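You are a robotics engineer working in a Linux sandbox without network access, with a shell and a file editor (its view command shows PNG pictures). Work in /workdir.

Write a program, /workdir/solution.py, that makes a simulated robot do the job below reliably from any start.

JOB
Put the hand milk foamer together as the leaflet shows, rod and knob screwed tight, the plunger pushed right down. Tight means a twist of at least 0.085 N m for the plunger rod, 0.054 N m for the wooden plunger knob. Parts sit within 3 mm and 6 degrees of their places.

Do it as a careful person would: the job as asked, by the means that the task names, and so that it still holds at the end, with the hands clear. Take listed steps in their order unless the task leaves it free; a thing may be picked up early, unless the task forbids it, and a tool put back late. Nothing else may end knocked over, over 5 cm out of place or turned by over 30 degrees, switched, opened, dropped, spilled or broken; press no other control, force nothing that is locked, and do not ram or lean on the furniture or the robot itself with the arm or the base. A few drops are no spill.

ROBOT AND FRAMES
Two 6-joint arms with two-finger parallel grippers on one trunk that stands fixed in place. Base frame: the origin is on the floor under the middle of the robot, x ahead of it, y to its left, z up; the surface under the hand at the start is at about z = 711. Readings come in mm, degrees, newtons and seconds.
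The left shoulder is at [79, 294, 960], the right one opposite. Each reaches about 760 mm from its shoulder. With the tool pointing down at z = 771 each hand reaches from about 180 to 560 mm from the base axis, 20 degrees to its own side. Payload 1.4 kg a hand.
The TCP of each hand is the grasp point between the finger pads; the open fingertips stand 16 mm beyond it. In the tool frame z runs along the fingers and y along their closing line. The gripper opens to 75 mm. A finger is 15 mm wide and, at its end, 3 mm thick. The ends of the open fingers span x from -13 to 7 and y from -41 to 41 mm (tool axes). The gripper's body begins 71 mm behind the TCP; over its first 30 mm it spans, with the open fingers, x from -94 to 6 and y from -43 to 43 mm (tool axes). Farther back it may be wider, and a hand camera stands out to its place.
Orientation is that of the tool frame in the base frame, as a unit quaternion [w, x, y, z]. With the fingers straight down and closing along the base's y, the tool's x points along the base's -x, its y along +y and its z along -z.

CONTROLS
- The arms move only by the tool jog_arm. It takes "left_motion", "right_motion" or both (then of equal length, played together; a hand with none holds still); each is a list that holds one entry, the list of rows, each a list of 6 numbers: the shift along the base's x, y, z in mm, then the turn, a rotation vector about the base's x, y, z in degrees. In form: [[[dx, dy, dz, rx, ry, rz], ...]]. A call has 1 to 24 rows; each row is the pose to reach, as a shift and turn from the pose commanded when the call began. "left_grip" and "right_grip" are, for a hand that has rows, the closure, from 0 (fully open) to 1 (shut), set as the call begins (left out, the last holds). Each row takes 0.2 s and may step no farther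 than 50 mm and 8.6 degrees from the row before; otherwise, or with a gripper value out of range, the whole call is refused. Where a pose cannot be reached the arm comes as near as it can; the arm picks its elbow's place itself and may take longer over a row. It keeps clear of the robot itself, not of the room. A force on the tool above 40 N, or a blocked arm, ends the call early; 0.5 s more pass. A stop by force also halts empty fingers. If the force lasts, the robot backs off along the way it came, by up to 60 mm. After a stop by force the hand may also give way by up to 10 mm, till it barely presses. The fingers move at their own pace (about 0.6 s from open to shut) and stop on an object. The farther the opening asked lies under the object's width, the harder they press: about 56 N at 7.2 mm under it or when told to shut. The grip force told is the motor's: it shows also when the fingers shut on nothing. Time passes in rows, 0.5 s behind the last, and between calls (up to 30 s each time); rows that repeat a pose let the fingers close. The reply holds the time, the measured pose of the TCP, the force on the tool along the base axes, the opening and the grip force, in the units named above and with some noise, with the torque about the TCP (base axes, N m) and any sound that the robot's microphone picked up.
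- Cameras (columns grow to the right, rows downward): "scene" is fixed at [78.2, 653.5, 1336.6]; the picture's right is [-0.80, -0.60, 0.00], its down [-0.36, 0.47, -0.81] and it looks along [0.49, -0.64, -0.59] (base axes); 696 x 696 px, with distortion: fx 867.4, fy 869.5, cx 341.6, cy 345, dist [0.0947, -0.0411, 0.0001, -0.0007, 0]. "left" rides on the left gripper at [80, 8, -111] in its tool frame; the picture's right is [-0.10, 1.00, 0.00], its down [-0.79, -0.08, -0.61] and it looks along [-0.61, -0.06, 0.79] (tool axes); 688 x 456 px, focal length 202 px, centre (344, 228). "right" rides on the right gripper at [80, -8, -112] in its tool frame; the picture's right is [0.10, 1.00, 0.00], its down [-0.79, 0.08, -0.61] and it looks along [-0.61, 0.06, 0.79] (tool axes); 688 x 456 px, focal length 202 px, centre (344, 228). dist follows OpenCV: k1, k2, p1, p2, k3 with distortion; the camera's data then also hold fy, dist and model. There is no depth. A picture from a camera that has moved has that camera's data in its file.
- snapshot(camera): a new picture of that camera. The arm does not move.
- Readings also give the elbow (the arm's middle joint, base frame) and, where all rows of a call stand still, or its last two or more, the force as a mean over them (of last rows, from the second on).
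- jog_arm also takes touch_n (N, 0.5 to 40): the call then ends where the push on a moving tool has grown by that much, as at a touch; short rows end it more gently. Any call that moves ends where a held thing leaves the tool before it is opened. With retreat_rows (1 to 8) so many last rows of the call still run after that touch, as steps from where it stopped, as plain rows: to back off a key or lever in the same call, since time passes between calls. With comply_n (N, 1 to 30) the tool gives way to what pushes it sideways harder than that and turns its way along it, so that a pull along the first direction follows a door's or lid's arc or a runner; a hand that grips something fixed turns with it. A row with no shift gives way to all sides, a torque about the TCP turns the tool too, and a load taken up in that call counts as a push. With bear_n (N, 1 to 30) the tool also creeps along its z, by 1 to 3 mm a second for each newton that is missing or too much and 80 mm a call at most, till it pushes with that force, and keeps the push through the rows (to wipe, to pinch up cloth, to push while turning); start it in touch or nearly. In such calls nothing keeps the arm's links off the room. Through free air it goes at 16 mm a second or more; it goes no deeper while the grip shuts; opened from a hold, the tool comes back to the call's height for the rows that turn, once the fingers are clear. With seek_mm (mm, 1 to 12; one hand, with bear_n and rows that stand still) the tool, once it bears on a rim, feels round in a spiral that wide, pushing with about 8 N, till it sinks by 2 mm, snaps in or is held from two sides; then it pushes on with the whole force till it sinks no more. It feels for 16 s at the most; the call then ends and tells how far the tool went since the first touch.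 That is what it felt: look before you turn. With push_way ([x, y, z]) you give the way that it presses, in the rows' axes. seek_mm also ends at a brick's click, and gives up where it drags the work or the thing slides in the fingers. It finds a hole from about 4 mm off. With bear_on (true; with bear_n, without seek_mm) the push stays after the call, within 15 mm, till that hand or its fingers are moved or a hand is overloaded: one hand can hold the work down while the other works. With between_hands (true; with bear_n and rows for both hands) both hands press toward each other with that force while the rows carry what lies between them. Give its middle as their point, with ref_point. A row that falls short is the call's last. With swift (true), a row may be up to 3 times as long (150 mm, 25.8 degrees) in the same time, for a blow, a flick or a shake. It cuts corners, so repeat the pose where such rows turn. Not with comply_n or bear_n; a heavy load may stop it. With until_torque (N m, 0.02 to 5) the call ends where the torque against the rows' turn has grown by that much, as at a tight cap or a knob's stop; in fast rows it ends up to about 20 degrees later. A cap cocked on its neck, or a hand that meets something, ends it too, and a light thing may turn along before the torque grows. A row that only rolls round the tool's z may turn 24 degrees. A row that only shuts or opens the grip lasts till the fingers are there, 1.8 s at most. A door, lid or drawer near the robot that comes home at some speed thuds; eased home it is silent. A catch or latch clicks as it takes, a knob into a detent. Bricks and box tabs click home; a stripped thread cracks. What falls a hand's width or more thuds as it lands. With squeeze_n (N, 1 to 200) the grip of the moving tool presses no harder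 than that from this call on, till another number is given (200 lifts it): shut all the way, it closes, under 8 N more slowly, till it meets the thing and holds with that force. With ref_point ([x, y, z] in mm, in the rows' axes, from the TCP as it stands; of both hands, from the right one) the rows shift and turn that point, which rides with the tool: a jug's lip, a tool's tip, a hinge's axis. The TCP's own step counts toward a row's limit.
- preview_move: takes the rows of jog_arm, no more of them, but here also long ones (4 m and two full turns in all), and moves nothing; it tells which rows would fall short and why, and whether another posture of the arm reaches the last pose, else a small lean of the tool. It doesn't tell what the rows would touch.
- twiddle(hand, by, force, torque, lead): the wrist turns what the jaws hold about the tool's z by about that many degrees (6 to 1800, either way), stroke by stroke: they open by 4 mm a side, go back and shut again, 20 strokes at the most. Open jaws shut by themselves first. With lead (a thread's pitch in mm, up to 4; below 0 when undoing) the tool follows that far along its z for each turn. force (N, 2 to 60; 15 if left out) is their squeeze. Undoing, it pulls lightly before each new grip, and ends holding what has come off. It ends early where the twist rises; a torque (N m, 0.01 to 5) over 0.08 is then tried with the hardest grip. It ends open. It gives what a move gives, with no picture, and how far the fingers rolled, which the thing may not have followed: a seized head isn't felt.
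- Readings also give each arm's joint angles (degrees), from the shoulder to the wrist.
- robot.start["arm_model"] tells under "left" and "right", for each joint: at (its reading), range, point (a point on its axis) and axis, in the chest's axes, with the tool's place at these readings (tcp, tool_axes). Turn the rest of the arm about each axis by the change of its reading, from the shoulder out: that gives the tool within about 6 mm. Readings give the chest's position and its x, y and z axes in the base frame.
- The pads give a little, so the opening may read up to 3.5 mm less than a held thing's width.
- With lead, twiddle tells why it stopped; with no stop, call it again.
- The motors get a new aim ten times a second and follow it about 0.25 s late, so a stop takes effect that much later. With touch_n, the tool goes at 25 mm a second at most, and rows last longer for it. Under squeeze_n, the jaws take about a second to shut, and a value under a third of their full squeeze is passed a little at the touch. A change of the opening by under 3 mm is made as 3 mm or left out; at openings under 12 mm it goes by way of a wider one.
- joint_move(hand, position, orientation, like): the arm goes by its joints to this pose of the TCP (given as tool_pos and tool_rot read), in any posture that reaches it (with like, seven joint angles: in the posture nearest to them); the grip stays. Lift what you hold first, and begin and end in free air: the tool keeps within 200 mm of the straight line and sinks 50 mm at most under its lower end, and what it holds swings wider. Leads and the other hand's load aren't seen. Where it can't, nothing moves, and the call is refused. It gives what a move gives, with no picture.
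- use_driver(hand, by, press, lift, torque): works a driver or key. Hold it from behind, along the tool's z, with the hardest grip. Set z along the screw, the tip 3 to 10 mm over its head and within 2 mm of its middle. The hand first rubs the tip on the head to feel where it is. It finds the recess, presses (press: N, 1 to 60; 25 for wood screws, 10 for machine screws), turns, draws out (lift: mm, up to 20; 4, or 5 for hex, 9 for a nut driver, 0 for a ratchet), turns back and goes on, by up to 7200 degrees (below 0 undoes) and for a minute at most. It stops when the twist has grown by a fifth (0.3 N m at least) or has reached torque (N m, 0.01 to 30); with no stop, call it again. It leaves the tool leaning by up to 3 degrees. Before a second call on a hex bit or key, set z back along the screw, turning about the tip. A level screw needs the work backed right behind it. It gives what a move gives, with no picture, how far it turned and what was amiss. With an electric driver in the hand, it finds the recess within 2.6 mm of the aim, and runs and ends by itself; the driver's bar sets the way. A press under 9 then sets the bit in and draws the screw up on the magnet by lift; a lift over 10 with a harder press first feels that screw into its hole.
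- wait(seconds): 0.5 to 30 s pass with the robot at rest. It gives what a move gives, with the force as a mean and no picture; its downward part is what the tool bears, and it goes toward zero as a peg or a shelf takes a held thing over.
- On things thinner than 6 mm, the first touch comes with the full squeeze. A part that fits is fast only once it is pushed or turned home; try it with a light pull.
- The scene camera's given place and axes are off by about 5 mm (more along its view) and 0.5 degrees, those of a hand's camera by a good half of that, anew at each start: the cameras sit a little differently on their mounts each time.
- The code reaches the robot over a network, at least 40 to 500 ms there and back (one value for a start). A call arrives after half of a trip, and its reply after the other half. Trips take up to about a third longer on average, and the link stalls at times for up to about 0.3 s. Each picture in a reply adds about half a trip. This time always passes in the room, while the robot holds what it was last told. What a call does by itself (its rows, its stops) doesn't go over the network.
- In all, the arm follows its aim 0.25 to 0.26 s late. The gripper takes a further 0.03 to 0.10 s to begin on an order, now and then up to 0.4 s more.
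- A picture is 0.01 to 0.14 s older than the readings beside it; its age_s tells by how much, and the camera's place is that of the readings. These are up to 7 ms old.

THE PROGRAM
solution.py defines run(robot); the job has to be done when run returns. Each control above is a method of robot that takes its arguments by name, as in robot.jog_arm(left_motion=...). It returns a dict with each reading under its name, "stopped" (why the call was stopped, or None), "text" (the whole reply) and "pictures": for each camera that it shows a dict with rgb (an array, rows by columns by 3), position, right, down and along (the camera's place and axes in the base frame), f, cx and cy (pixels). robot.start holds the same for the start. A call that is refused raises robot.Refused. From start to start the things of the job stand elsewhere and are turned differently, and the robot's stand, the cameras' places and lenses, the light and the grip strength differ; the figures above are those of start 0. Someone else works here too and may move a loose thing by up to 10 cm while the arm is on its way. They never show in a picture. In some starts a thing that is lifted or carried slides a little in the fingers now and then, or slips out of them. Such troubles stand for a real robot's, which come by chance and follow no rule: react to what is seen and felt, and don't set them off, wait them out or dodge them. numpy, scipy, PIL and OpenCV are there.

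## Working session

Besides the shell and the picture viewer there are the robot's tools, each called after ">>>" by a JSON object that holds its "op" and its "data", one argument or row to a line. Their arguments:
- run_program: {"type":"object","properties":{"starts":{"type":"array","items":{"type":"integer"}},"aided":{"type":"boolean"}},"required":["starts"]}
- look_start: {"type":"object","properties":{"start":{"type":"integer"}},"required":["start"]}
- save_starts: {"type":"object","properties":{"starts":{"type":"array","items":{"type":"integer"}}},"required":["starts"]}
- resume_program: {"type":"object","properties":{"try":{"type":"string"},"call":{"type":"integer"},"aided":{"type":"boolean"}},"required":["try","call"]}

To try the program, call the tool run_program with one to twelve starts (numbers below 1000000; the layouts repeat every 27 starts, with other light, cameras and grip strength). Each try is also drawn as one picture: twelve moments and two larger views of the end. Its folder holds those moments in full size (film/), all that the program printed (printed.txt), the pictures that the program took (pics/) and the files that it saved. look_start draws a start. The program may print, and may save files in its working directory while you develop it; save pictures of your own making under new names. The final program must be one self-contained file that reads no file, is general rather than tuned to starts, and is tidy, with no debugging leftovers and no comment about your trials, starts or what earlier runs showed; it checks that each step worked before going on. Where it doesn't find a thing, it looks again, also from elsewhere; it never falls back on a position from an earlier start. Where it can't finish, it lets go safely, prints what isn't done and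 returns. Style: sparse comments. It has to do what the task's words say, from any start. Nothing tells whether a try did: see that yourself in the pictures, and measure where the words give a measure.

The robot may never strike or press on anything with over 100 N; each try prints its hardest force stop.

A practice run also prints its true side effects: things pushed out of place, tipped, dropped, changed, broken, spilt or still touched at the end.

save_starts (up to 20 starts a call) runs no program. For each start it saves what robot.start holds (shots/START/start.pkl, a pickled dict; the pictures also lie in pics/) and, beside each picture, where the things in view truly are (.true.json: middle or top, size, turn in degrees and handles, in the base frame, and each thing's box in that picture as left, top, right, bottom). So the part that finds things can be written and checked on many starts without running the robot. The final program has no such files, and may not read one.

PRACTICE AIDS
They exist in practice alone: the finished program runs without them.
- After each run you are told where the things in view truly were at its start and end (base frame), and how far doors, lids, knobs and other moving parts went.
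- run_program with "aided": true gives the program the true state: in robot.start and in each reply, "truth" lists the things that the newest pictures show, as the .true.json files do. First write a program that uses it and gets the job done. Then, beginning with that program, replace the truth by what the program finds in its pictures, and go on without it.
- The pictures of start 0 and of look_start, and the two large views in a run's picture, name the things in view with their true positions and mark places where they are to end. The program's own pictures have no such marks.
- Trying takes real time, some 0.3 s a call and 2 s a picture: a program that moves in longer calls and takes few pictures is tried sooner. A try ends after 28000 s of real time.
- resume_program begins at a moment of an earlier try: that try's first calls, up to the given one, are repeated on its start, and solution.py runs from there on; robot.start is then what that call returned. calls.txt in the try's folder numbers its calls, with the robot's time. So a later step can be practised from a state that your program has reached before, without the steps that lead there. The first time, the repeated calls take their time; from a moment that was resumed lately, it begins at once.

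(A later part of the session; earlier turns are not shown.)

View /workdir/view/m0.png

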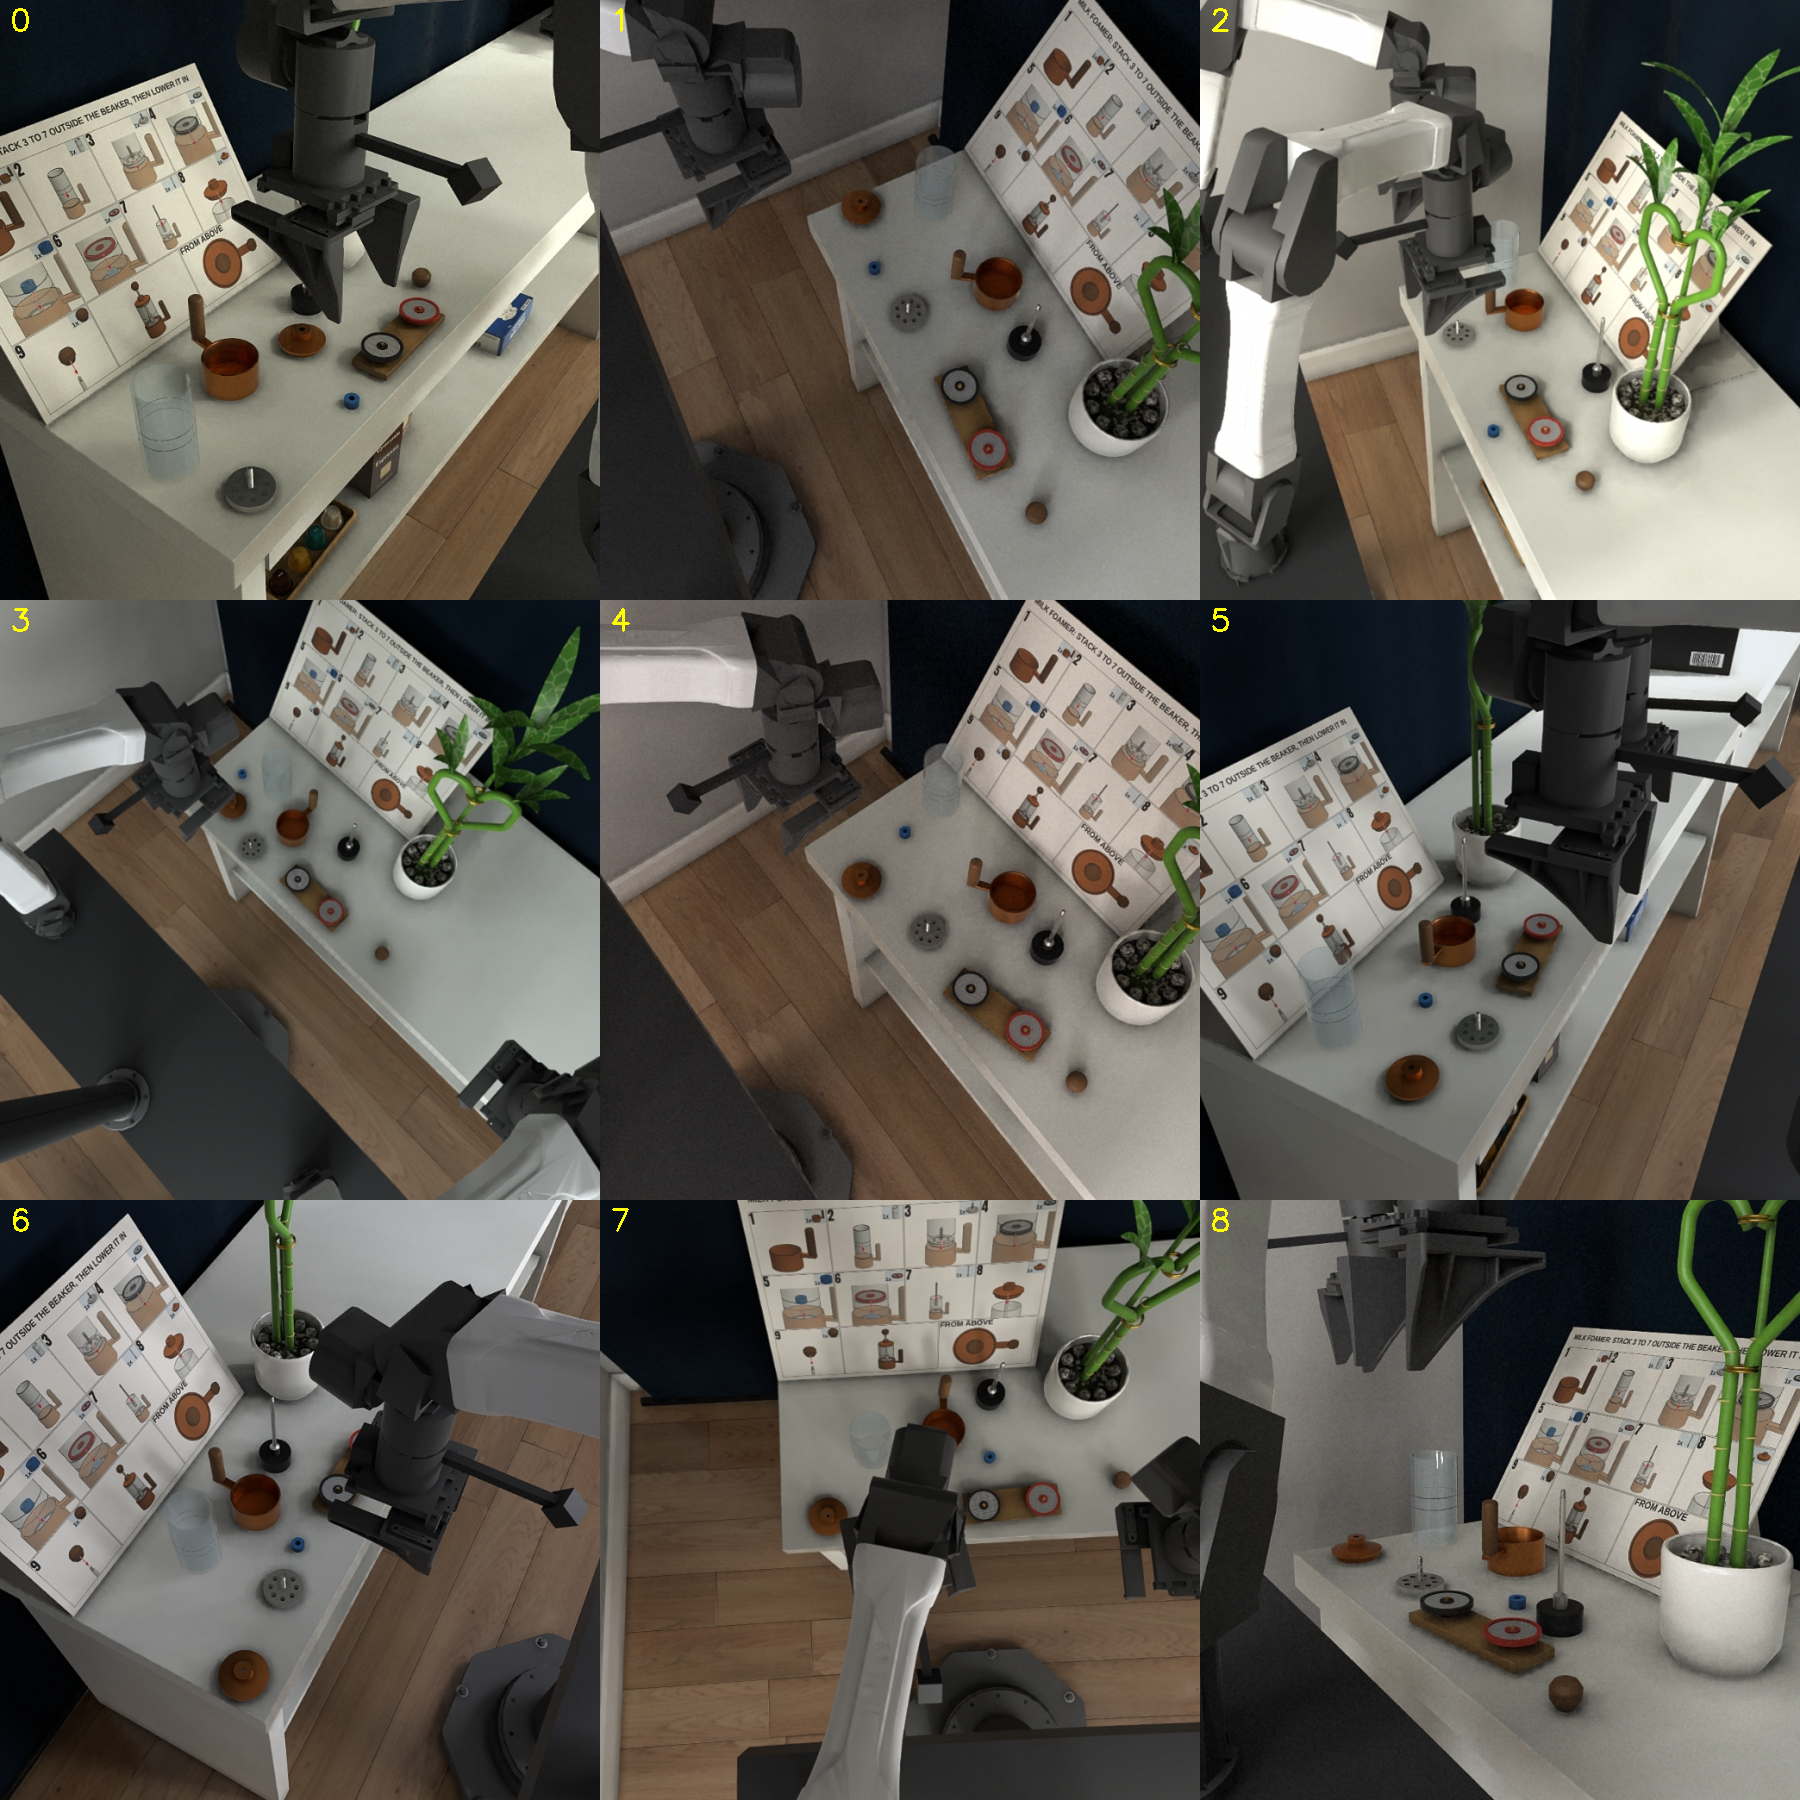

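View /workdir/view/m1.png

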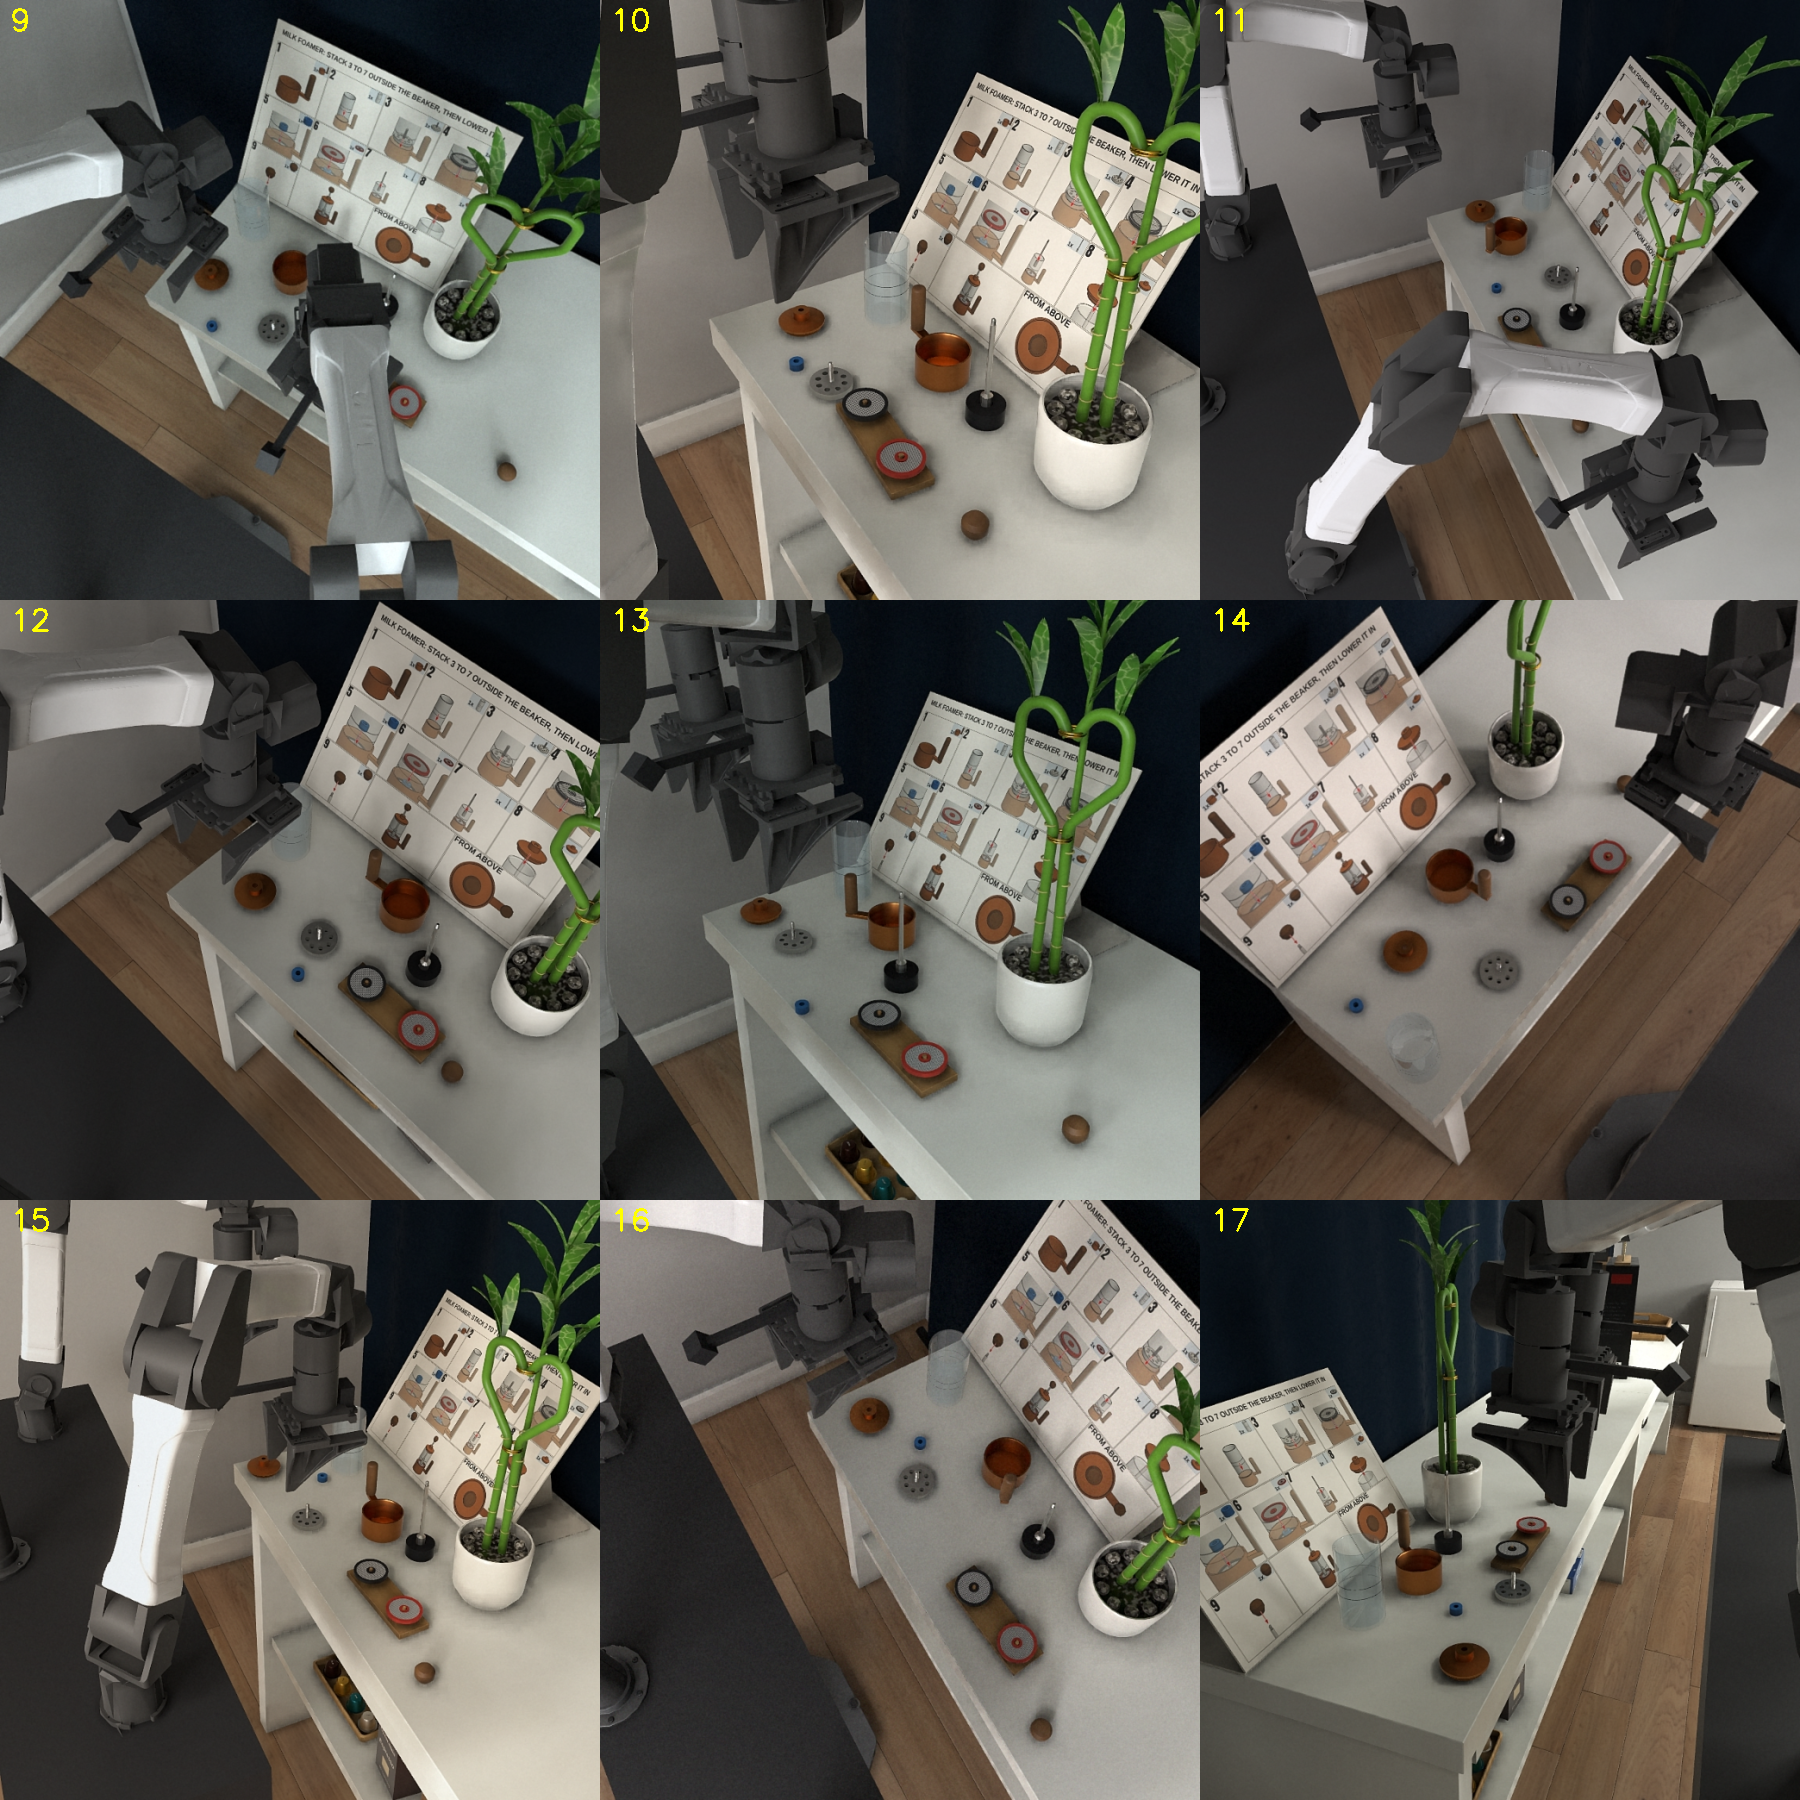

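```bash
cd /workdir; cat > dev/tr.py <<'E'
import json,glob
names=["copper beaker holder","foamer beaker","plunger foot plate","black mesh disc","red mesh disc","blue spacer","copper foamer lid","plunger rod","wooden plunger knob","bamboo plant"]
allv={}
for s in range(40):
    T={}
    for f in glob.glob(f'shots/{s}/pics/*.true.json'):
        for t in json.load(open(f))['things']:
            T[t['name']]=t
    for n in T: allv.setdefault(n,set()).add((tuple(T[n]['size']),tuple(T[n]['foot_top_z'])))
    print(s,' '.join((f"{n.split()[-1][:4]}({T[n]['centre'][0]:.0f},{T[n]['centre'][1]:.0f}"+(f",{T[n]['yaw']:.0f}" if 'holder' in n else '')+")") if n in T else '-' for n in names))
for n in allv: print(n,list(allv[n])[:5])
E
python3 dev/tr.py
```

```text
0 hold(563,164,-8) beak(513,299) plat(420,278) disc(422,25) disc(423,-67) spac(409,109) lid(520,59) rod(565,-12) knob(467,-151) plan(630,-137)
1 hold(614,17,145) beak(614,177) plat(496,32) disc(504,-105) disc(495,-197) spac(483,118) lid(510,221) rod(618,-87) knob(512,-292) -
2 hold(538,85,172) beak(560,194) plat(433,84) disc(475,-85) disc(473,-177) spac(409,-133) lid(443,183) rod(600,-99) knob(491,-269) plan(630,-237)
3 hold(519,171,2) beak(549,261) plat(416,205) disc(430,84) disc(429,-8) spac(518,339) lid(453,300) rod(553,60) knob(440,-135) -
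4 hold(610,-7,123) beak(651,181) plat(492,17) disc(479,-94) disc(499,-184) spac(570,171) lid(465,144) rod(610,-111) knob(509,-274) -
5 hold(556,39,90) beak(601,218) plat(447,138) disc(445,26) disc(457,-65) spac(534,124) lid(477,236) rod(581,-60) knob(422,-247) plan(630,-187)
6 hold(602,150,-3) beak(617,248) plat(493,240) disc(494,83) disc(492,-9) spac(507,176) lid(479,364) rod(604,65) knob(497,-192) -
7 hold(617,137,-4) beak(582,250) plat(481,191) disc(479,84) disc(484,-8) spac(559,64) lid(478,325) rod(661,56) knob(509,-135) plan(680,-87)
8 hold(520,152,-153) beak(501,298) plat(407,156) disc(383,54) disc(400,-37) spac(469,58) lid(391,293) rod(475,-7) knob(386,-133) plan(580,-137)
9 hold(560,89,-57) beak(597,217) plat(450,76) disc(456,-78) disc(456,-170) spac(397,166) lid(474,223) rod(585,-61) knob(450,-349) plan(630,-187)
10 hold(533,55,88) beak(539,181) plat(405,88) disc(410,15) disc(401,-77) spac(385,143) lid(430,219) rod(531,-51) knob(421,-179) plan(580,-187)
11 hold(542,257,-151) beak(654,352) plat(605,144) disc(484,62) disc(483,-30) spac(486,161) lid(534,366) rod(584,41) knob(497,-169) -
12 hold(548,99,92) beak(518,278) plat(431,136) disc(421,38) disc(419,-54) spac(371,118) lid(420,254) rod(497,1) knob(411,-119) plan(580,-137)
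13 hold(564,43,128) beak(597,165) plat(453,99) disc(446,-127) disc(444,-219) spac(389,-37) lid(451,193) rod(523,-64) knob(514,-379) plan(630,-237)
14 hold(563,-23,-176) beak(445,202) plat(441,41) disc(426,-94) disc(423,-186) spac(558,200) lid(558,101) rod(561,-109) knob(478,-310) plan(630,-237)
15 hold(540,30,81) beak(569,203) plat(434,83) disc(459,-95) disc(464,-187) spac(509,185) lid(424,256) rod(565,-62) knob(436,-291) plan(630,-187)
16 hold(531,51,-125) beak(536,228) plat(416,111) disc(399,-74) disc(408,-166) spac(454,164) lid(409,242) rod(516,-57) knob(377,-270) plan(580,-187)
17 hold(574,-12,-41) beak(591,104) plat(421,-24) disc(451,-105) disc(447,-197) spac(480,47) lid(425,143) rod(565,-112) knob(454,-349) plan(630,-237)
18 hold(505,-57,-79) beak(448,57) plat(383,-73) disc(409,-171) disc(404,-263) spac(551,-144) lid(422,164) rod(494,-155) knob(431,-363) plan(580,-287)
19 hold(576,56,-16) beak(572,219) plat(441,99) disc(456,-52) disc(462,-143) spac(384,-168) lid(471,196) rod(549,-36) knob(395,-219) plan(630,-187)
20 hold(584,96,-70) beak(561,216) plat(422,58) disc(450,-40) disc(464,-131) spac(486,40) lid(448,192) rod(558,-31) knob(469,-204) -
21 hold(501,-67,-31) beak(507,131) plat(389,17) disc(398,-131) disc(398,-223) spac(347,-65) lid(405,157) rod(515,-162) knob(368,-331) plan(580,-287)
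22 hold(526,43,107) beak(537,159) plat(358,58) disc(410,-82) disc(390,-172) spac(501,-75) lid(423,152) rod(560,-69) knob(411,-333) plan(580,-237)
23 hold(555,93,-8) beak(567,197) plat(460,180) disc(445,55) disc(451,-36) spac(570,283) lid(464,284) rod(532,-9) knob(462,-194) plan(630,-137)
24 hold(553,66,18) beak(539,216) plat(431,27) disc(482,-89) disc(476,-181) spac(610,-35) lid(435,206) rod(556,-101) knob(470,-287) plan(630,-237)
25 hold(614,87,176) beak(644,207) plat(493,164) disc(510,20) disc(499,-71) spac(523,96) lid(511,276) rod(618,-4) knob(495,-149) -
26 hold(633,48,-65) beak(576,207) plat(488,117) disc(486,-31) disc(486,-123) spac(537,35) lid(486,251) rod(613,-61) knob(496,-188) -
27 hold(563,164,-8) beak(513,299) plat(420,278) disc(422,25) disc(423,-67) spac(409,109) lid(520,59) rod(565,-12) knob(467,-151) plan(630,-137)
28 hold(614,17,145) beak(614,177) plat(496,32) disc(504,-105) disc(495,-197) spac(483,118) lid(510,221) rod(618,-87) knob(512,-292) plan(680,-237)
29 hold(538,85,172) beak(560,194) plat(433,84) disc(475,-85) disc(473,-177) spac(409,-133) lid(443,183) rod(600,-99) knob(491,-269) plan(630,-237)
30 hold(519,170,2) beak(549,261) plat(416,205) disc(430,84) disc(429,-8) spac(518,339) lid(453,300) rod(553,60) knob(440,-135) plan(630,-87)
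31 hold(610,-7,123) beak(651,181) plat(492,17) disc(479,-94) disc(499,-184) spac(570,171) lid(465,144) rod(610,-111) knob(509,-274) plan(680,-237)
32 hold(556,39,90) beak(601,218) plat(447,138) disc(445,26) disc(457,-65) spac(534,124) lid(477,236) rod(581,-60) knob(422,-247) plan(630,-187)
33 hold(602,150,-3) beak(617,248) plat(493,241) disc(494,84) disc(492,-8) spac(507,176) lid(479,364) rod(604,65) knob(497,-192) plan(680,-87)
34 hold(617,137,-4) beak(582,250) plat(481,191) disc(479,84) disc(484,-8) spac(559,64) lid(478,325) rod(661,56) knob(509,-135) plan(680,-87)
35 hold(520,152,-153) beak(501,298) plat(407,156) disc(383,54) disc(400,-37) spac(469,58) lid(391,293) rod(475,-7) knob(386,-133) plan(580,-137)
36 hold(560,89,-57) beak(597,217) plat(450,76) disc(456,-78) disc(456,-170) spac(397,166) lid(474,223) rod(585,-61) knob(450,-349) -
37 hold(533,55,88) beak(539,181) plat(405,88) disc(410,15) disc(401,-77) spac(385,143) lid(430,219) rod(531,-51) knob(421,-179) plan(580,-187)
38 hold(542,257,-151) beak(654,352) plat(605,144) disc(484,62) disc(483,-30) spac(486,161) lid(534,366) rod(584,41) knob(497,-169) plan(680,-87)
39 hold(548,99,92) beak(518,278) plat(431,136) disc(421,38) disc(419,-54) spac(371,118) lid(420,254) rod(497,1) knob(411,-119) plan(580,-137)
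copper beaker holder [((103.0, 68.0, 95.0), (711.0, 806.0))]
foamer beaker [((60.0, 60.0, 115.0), (711.0, 826.0))]
plunger foot plate [((52.0, 52.0, 37.0), (711.0, 748.0))]
black mesh disc [((52.0, 52.0, 5.0), (733.0, 738.0))]
blue spacer [((18.0, 18.0, 10.0), (711.0, 721.0))]
red mesh disc [((52.0, 52.0, 5.0), (733.0, 738.0))]
copper foamer lid [((61.0, 61.0, 26.0), (711.0, 737.0))]
plunger rod [((14.0, 14.0, 133.0), (717.0, 850.0))]
wooden plunger knob [((27.0, 27.0, 25.0), (711.0, 736.0))]
disc rest [((150.0, 50.0, 30.0), (711.0, 741.0))]
pebble [((17.0, 15.0, 10.0), (793.0, 803.0)), ((17.0, 15.0, 9.0), (793.0, 802.0)), ((17.0, 15.0, 11.0), (793.0, 804.0))]
rod stand [((46.0, 46.0, 22.0), (711.0, 733.0))]
bamboo plant [((201.0, 178.0, 614.0), (711.0, 1324.0))]
leaflet [((420.0, 193.0, 265.0), (711.0, 976.0))]
```

```bash
cd /workdir; python3 - <<'E'
import json,glob,pickle,numpy as np,cv2
from PIL import Image
for s in range(40):
  for f in glob.glob(f'shots/{s}/pics/*.true.json'):
    for t in json.load(open(f))['things']:
        if t['name']=='leaflet': print(s,f,t)
ims=[]
for s in (12,10):
    d=pickle.load(open(f'shots/{s}/start.pkl','rb'))
    Image.fromarray(cv2.resize(d['pictures']['scene']['rgb'][0:480,300:],None,fx=3.5,fy=3.5,interpolation=cv2.INTER_CUBIC)).save(f'view/l{s}.png')
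E
```

```text
20 shots/20/pics/000_scene.true.json {'name': 'leaflet', 'centre': [754.0, 88.0, 844.0], 'size': [420.0, 193.0, 265.0], 'yaw': -90.0, 'tilt': 0, 'foot_top_z': [711.0, 976.0], 'box': [363, -16, 702, 410]}
20 shots/20/pics/000_right.true.json {'name': 'leaflet', 'centre': [754.0, 88.0, 844.0], 'size': [420.0, 193.0, 265.0], 'yaw': -90.0, 'tilt': 0, 'foot_top_z': [711.0, 976.0], 'box': [442, 273, 600, 397]}
20 shots/20/pics/000_left.true.json {'name': 'leaflet', 'centre': [754.0, 88.0, 844.0], 'size': [420.0, 193.0, 265.0], 'yaw': -90.0, 'tilt': 0, 'foot_top_z': [711.0, 976.0], 'box': [228, 259, 432, 413]}
36 shots/36/pics/000_scene.true.json {'name': 'leaflet', 'centre': [754.0, 88.0, 844.0], 'size': [420.0, 193.0, 265.0], 'yaw': -90.0, 'tilt': 0, 'foot_top_z': [711.0, 976.0], 'box': [215, 79, 501, 330]}
36 shots/36/pics/000_right.true.json {'name': 'leaflet', 'centre': [754.0, 88.0, 844.0], 'size': [420.0, 193.0, 265.0], 'yaw': -90.0, 'tilt': 0, 'foot_top_z': [711.0, 976.0], 'box': [462, 269, 645, 406]}
36 shots/36/pics/000_left.true.json {'name': 'leaflet', 'centre': [754.0, 88.0, 844.0], 'size': [420.0, 193.0, 265.0], 'yaw': -90.0, 'tilt': 0, 'foot_top_z': [711.0, 976.0], 'box': [224, 260, 431, 427]}
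```

View /workdir/view/l12.png

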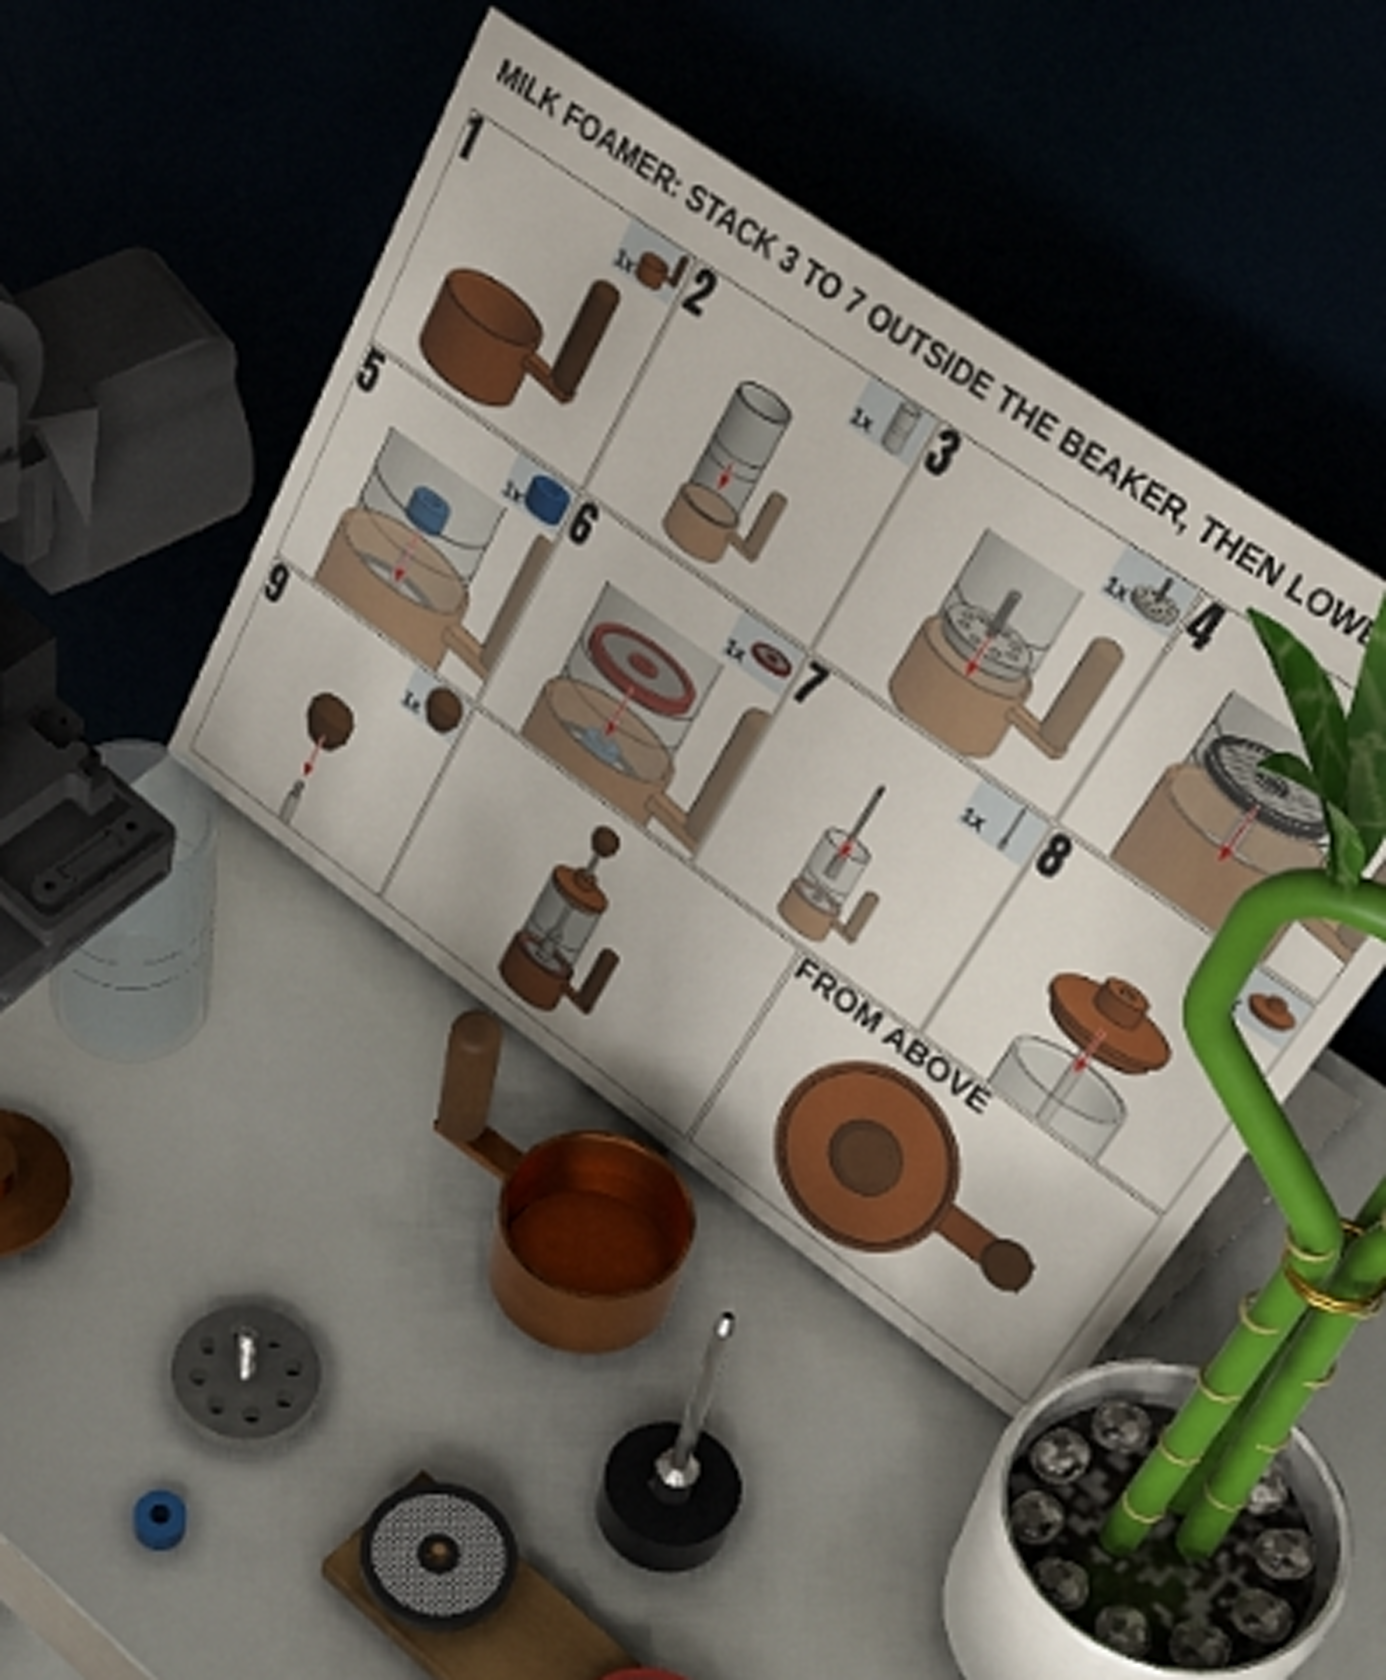

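```bash
cd /workdir; cat > dev/kin0.py <<'E'
import pickle,numpy as np
from scipy.spatial.transform import Rotation as Ro
np.set_printoptions(precision=3,suppress=True,linewidth=150)
def zero_model(m):
    # take the model back to q = 0
    pts=[np.array(p,float) for p in m['point']]; ax=[np.array(a,float) for a in m['axis']]
    tcp=np.array(m['tcp'],float); R=np.array(m['tool_axes']).T
    for i in range(7):
        if i==2: continue
        a=ax[i]/np.linalg.norm(ax[i]); Q=Ro.from_rotvec(-np.radians(m['at'][i]-[0,0,0,90,0,90,0][i])*a).as_matrix(); p=pts[i].copy()
        for j in range(i+1,7):
            pts[j]=p+Q@(pts[j]-p); ax[j]=Q@ax[j]
        tcp=p+Q@(tcp-p); R=Q@R
    return np.array(pts),np.array(ax),tcp,R
for s in (0,1,5):
  d=pickle.load(open(f'shots/{s}/start.pkl','rb'))
  for h in ('left','right'):
    p,a,t,R=zero_model(d['arm_model'][h])
    print(s,h); print(np.hstack([p,a])); print(t,R.ravel())
E
python3 dev/kin0.py
```

```text
0 left
[[ 60.    300.    -40.9     0.      0.     -1.   ]
 [ 80.    299.934   0.      0.      1.      0.   ]
 [ 80.    299.934   0.      0.      0.      0.   ]
 [ 80.03  300.014 263.994   0.      1.     -0.   ]
 [325.041 299.917 323.971   0.      1.     -0.   ]
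 [399.052 299.96  363.471   0.     -0.      1.   ]
 [434.349 300.027 323.971  -1.      0.      0.   ]]
[565.318 299.99  279.953] [-0.  0.  1. -0.  1. -0. -1. -0. -0.]
0 right
[[  60.    -300.     -40.9      0.       0.       1.   ]
 [  80.003 -299.977    0.       0.       1.       0.   ]
 [  80.003 -299.977    0.       0.       0.       0.   ]
 [  79.982 -299.953  263.958    0.       1.       0.   ]
 [ 324.972 -300.007  323.984    0.       1.       0.   ]
 [ 398.932 -300.021  363.497   -0.       0.      -1.   ]
 [ 434.281 -300.053  324.009    1.      -0.       0.   ]]
[ 565.323 -300.009  279.999] [-0.  0.  1. -0.  1. -0. -1. -0.  0.]
1 left
[[ 60.    300.    -40.9     0.      0.     -1.   ]
 [ 79.946 299.975   0.     -0.      1.      0.   ]
 [ 79.946 299.975   0.      0.      0.      0.   ]
 [ 79.999 300.005 264.029  -0.      1.      0.   ]
 [324.954 299.969 324.004  -0.      1.      0.   ]
 [398.948 300.009 363.49   -0.     -0.      1.   ]
 [434.256 300.003 324.051  -1.      0.     -0.   ]]
[565.284 300.06  280.032] [ 0.  0.  1. -0.  1. -0. -1.  0.  0.]
1 right
[[  60.    -300.     -40.9      0.       0.       1.   ]
 [  79.962 -299.976    0.       0.       1.       0.   ]
 [  79.962 -299.976    0.       0.       0.       0.   ]
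 [  79.958 -299.999  263.987    0.       1.      -0.   ]
 [ 325.002 -299.988  324.053    0.       1.      -0.   ]
 [ 398.986 -300.027  363.501    0.      -0.      -1.   ]
 [ 434.306 -299.992  324.061    1.      -0.       0.   ]]
[ 565.363 -299.96   280.013] [ 0. -0.  1. -0.  1. -0. -1. -0.  0.]
5 left
[[ 60.    300.    -40.9     0.      0.     -1.   ]
 [ 80.024 299.942   0.     -0.      1.      0.   ]
 [ 80.024 299.942   0.      0.      0.      0.   ]
 [ 80.06  299.945 263.998  -0.      1.      0.   ]
 [325.072 299.973 324.005  -0.      1.      0.   ]
 [399.117 300.056 363.481   0.      0.      1.   ]
 [434.373 300.012 323.973  -1.     -0.      0.   ]]
[565.366 300.033 279.951] [-0.  0.  1.  0.  1.  0. -1. -0. -0.]
5 right
[[  60.    -300.     -40.9      0.       0.       1.   ]
 [  79.983 -300.011   -0.       0.       1.       0.   ]
 [  79.983 -300.011   -0.       0.       0.       0.   ]
 [  79.988 -299.974  264.015    0.       1.       0.   ]
 [ 325.006 -299.995  324.007    0.       1.       0.   ]
 [ 399.043 -300.011  363.482    0.      -0.      -1.   ]
 [ 434.317 -300.011  324.06     1.      -0.       0.   ]]
[ 565.272 -300.002  280.003] [ 0.  0.  1. -0.  1. -0. -1. -0.  0.]
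```

View /workdir/shots/7/pics/000_left.png

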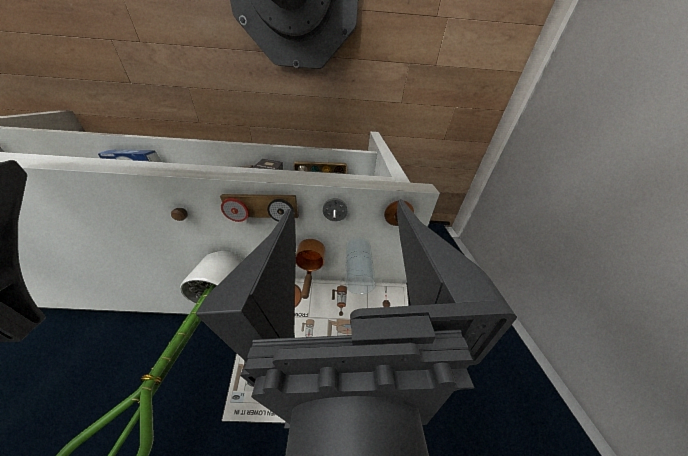

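```bash
cd /workdir; cat > dev/kin.py <<'E'
import numpy as np
from scipy.spatial.transform import Rotation as Ro
def rot(v): return Ro.from_rotvec(np.radians(np.asarray(v,float))).as_matrix()
def rvec(R): return np.degrees(Ro.from_matrix(R).as_rotvec())
def qmat(q): return Ro.from_quat([q[1],q[2],q[3],q[0]]).as_matrix()
DOWN=np.diag([-1.,1,-1])
def ori(yaw,pitch=0,roll=0):
    return rot([0,0,yaw])@rot([0,-pitch,0])@rot([roll,0,0])@DOWN
def ik(hand,p,R):
    s=1 if hand=='left' else -1
    W=np.asarray(p,float)-166.3*R[:,2]-44*R[:,0]-[60,300*s,960]
    az=np.arctan2(W[1],W[0]); r=np.hypot(W[0],W[1])-20
    Q=rot([0,0,-np.degrees(az)])@R
    z=Q[:,2]
    pit=np.arctan2(-z[2],z[0])
    if pit<-np.pi/2: pit+=2*np.pi
    q5=np.arcsin(np.clip(z[1],-1,1))
    M=(rot([0,np.degrees(pit),0])@rot([0,0,np.degrees(q5)])).T@Q
    q6=np.arctan2(M[2,1],M[1,1])
    a,b=r-74*np.cos(pit),W[2]+74*np.sin(pit)
    L1,L2=264.,np.hypot(245,60); d=np.hypot(a,b)
    c=(L1*L1+L2*L2-d*d)/(2*L1*L2)
    if abs(c)>1: return None
    q2=np.pi/2-np.arctan2(b,a)-np.arccos((L1*L1+d*d-L2*L2)/(2*L1*d))
    q3=np.pi-np.arccos(c)+np.arctan2(60,245)
    q4=pit-q2-(q3-np.pi/2)
    return np.degrees([-s*az,q2,q3,q4,np.pi/2+s*q5,-s*q6])
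LO=np.array([-148,-88,2,-88,2,-118]);HI=np.array([173,118,175,88,178,118])
def ok(q,m=3): return q is not None and (q>LO+m).all() and (q<HI-m).all()
if __name__=='__main__':
    import pickle
    for s in (0,1,5):
        d=pickle.load(open(f'shots/{s}/start.pkl','rb'))
        for h in('left','right'):
            print(ik(h,d[h+'_tool_pos'],qmat(d[h+'_tool_rot'])).round(1),d[h+'_joint angles'])
E
python3 dev/kin.py
cat > dev/ex.py <<'E'
import numpy as np,pickle,time
from kin import *
class Rb:
    def __init__(s,robot):
        s.r=robot; s.last=robot.start; s.log=[]; s.n=0
        s.cmd={h:s.pose(h) for h in('left','right')}
    def pose(s,h): return np.array(s.last[h+'_tool_pos']),qmat(s.last[h+'_tool_rot'])
    def call(s,name,tag='',**kw):
        t=time.time(); r=getattr(s.r,name)(**kw)
        s.last={**s.last,**r}
        s.log.append(dict(name=name,tag=tag,kw=kw,r=r,dt=time.time()-t,cmd={h:(a.copy(),b.copy()) for h,(a,b) in s.cmd.items()},state={k:v for k,v in s.last.items() if k not in('pictures','arm_model')}))
        return r
    def go(s,h,p,R=None,step=30,hold=0,tag='',**kw):
        p0,R0=s.cmd[h]; R=R0 if R is None else R
        d=np.asarray(p,float)-p0; w=rvec(R@R0.T)
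        n=int(max(1,np.ceil(np.linalg.norm(d)/step),np.ceil(np.linalg.norm(w)/8)))
        rows=[list(np.r_[d,w]*min(i+1,n)/n) for i in range(n+hold)]
        s.cmd[h]=(np.asarray(p,float),R)
        if 'grip' in kw: kw[h+'_grip']=kw.pop('grip')
        return s.call('jog_arm',tag,**{h+'_motion':[[[float(x) for x in r] for r in rows]]},**kw)
    def snap(s,c,tag=''): return s.call('snapshot',tag,camera=c)
    def save(s,f): pickle.dump(s.log,open(f,'wb'))
E
cat > solution.py <<'E'
import sys,os
sys.path.insert(0,'/workdir/dev')
from ex import *
def run(robot):
    print(os.getcwd())
    b=Rb(robot)
    r=b.go('left',[420,200,900],ori(0))
    print(r['text'],r.keys(),list(r.get('pictures',{})),b.log[-1]['dt'])
    r=b.snap('left'); print(r['text'],r.keys(),b.log[-1]['dt'])
    r=b.call('wait',seconds=1); print(r['text'],b.log[-1]['dt'])
    p=np.array([420,200,900.])
    for d in [(1,0,0)]*4+[(-1,0,0)]*6+[(0,1,0)]*4+[(0,-1,0)]*6+[(0,0,2)]*5+[(0,0,-2)]*7:
        p=p+d
        r=b.go('left',p)
        print(p,r['left_tool_pos'],rvec(b.pose('left')[1]@ori(0).T).round(2),r['left_wrist_force'],r['time'],round(b.log[-1]['dt'],2))
    b.save('log.pkl')
E
```

```text
[16.1 13.1 92.  74.4 90.5 16.1] [16.1, 13.0, 0.0, 92.0, 74.4, 90.5, 16.1]
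[-24.6  25.   81.   73.3  90.5 -24.5] [-24.6, 25.1, 0.0, 80.8, 73.5, 90.6, -24.5]
[26.7  8.1 94.1 77.5 90.3 26.5] [26.7, 8.1, 0.0, 94.1, 77.5, 90.2, 26.6]
[-31.2   4.7  95.7  79.2  90.5 -30.8] [-31.1, 4.7, 0.0, 95.7, 79.2, 90.5, -30.8]
[23.1  2.1 94.7 82.9 90.2 22.9] [23.1, 2.2, 0.0, 94.6, 83.0, 90.2, 22.9]
[35.9 23.9 81.9 73.5 90.1 35.6] [35.9, 23.9, 0.0, 81.8, 73.4, 90.2, 35.7]
```

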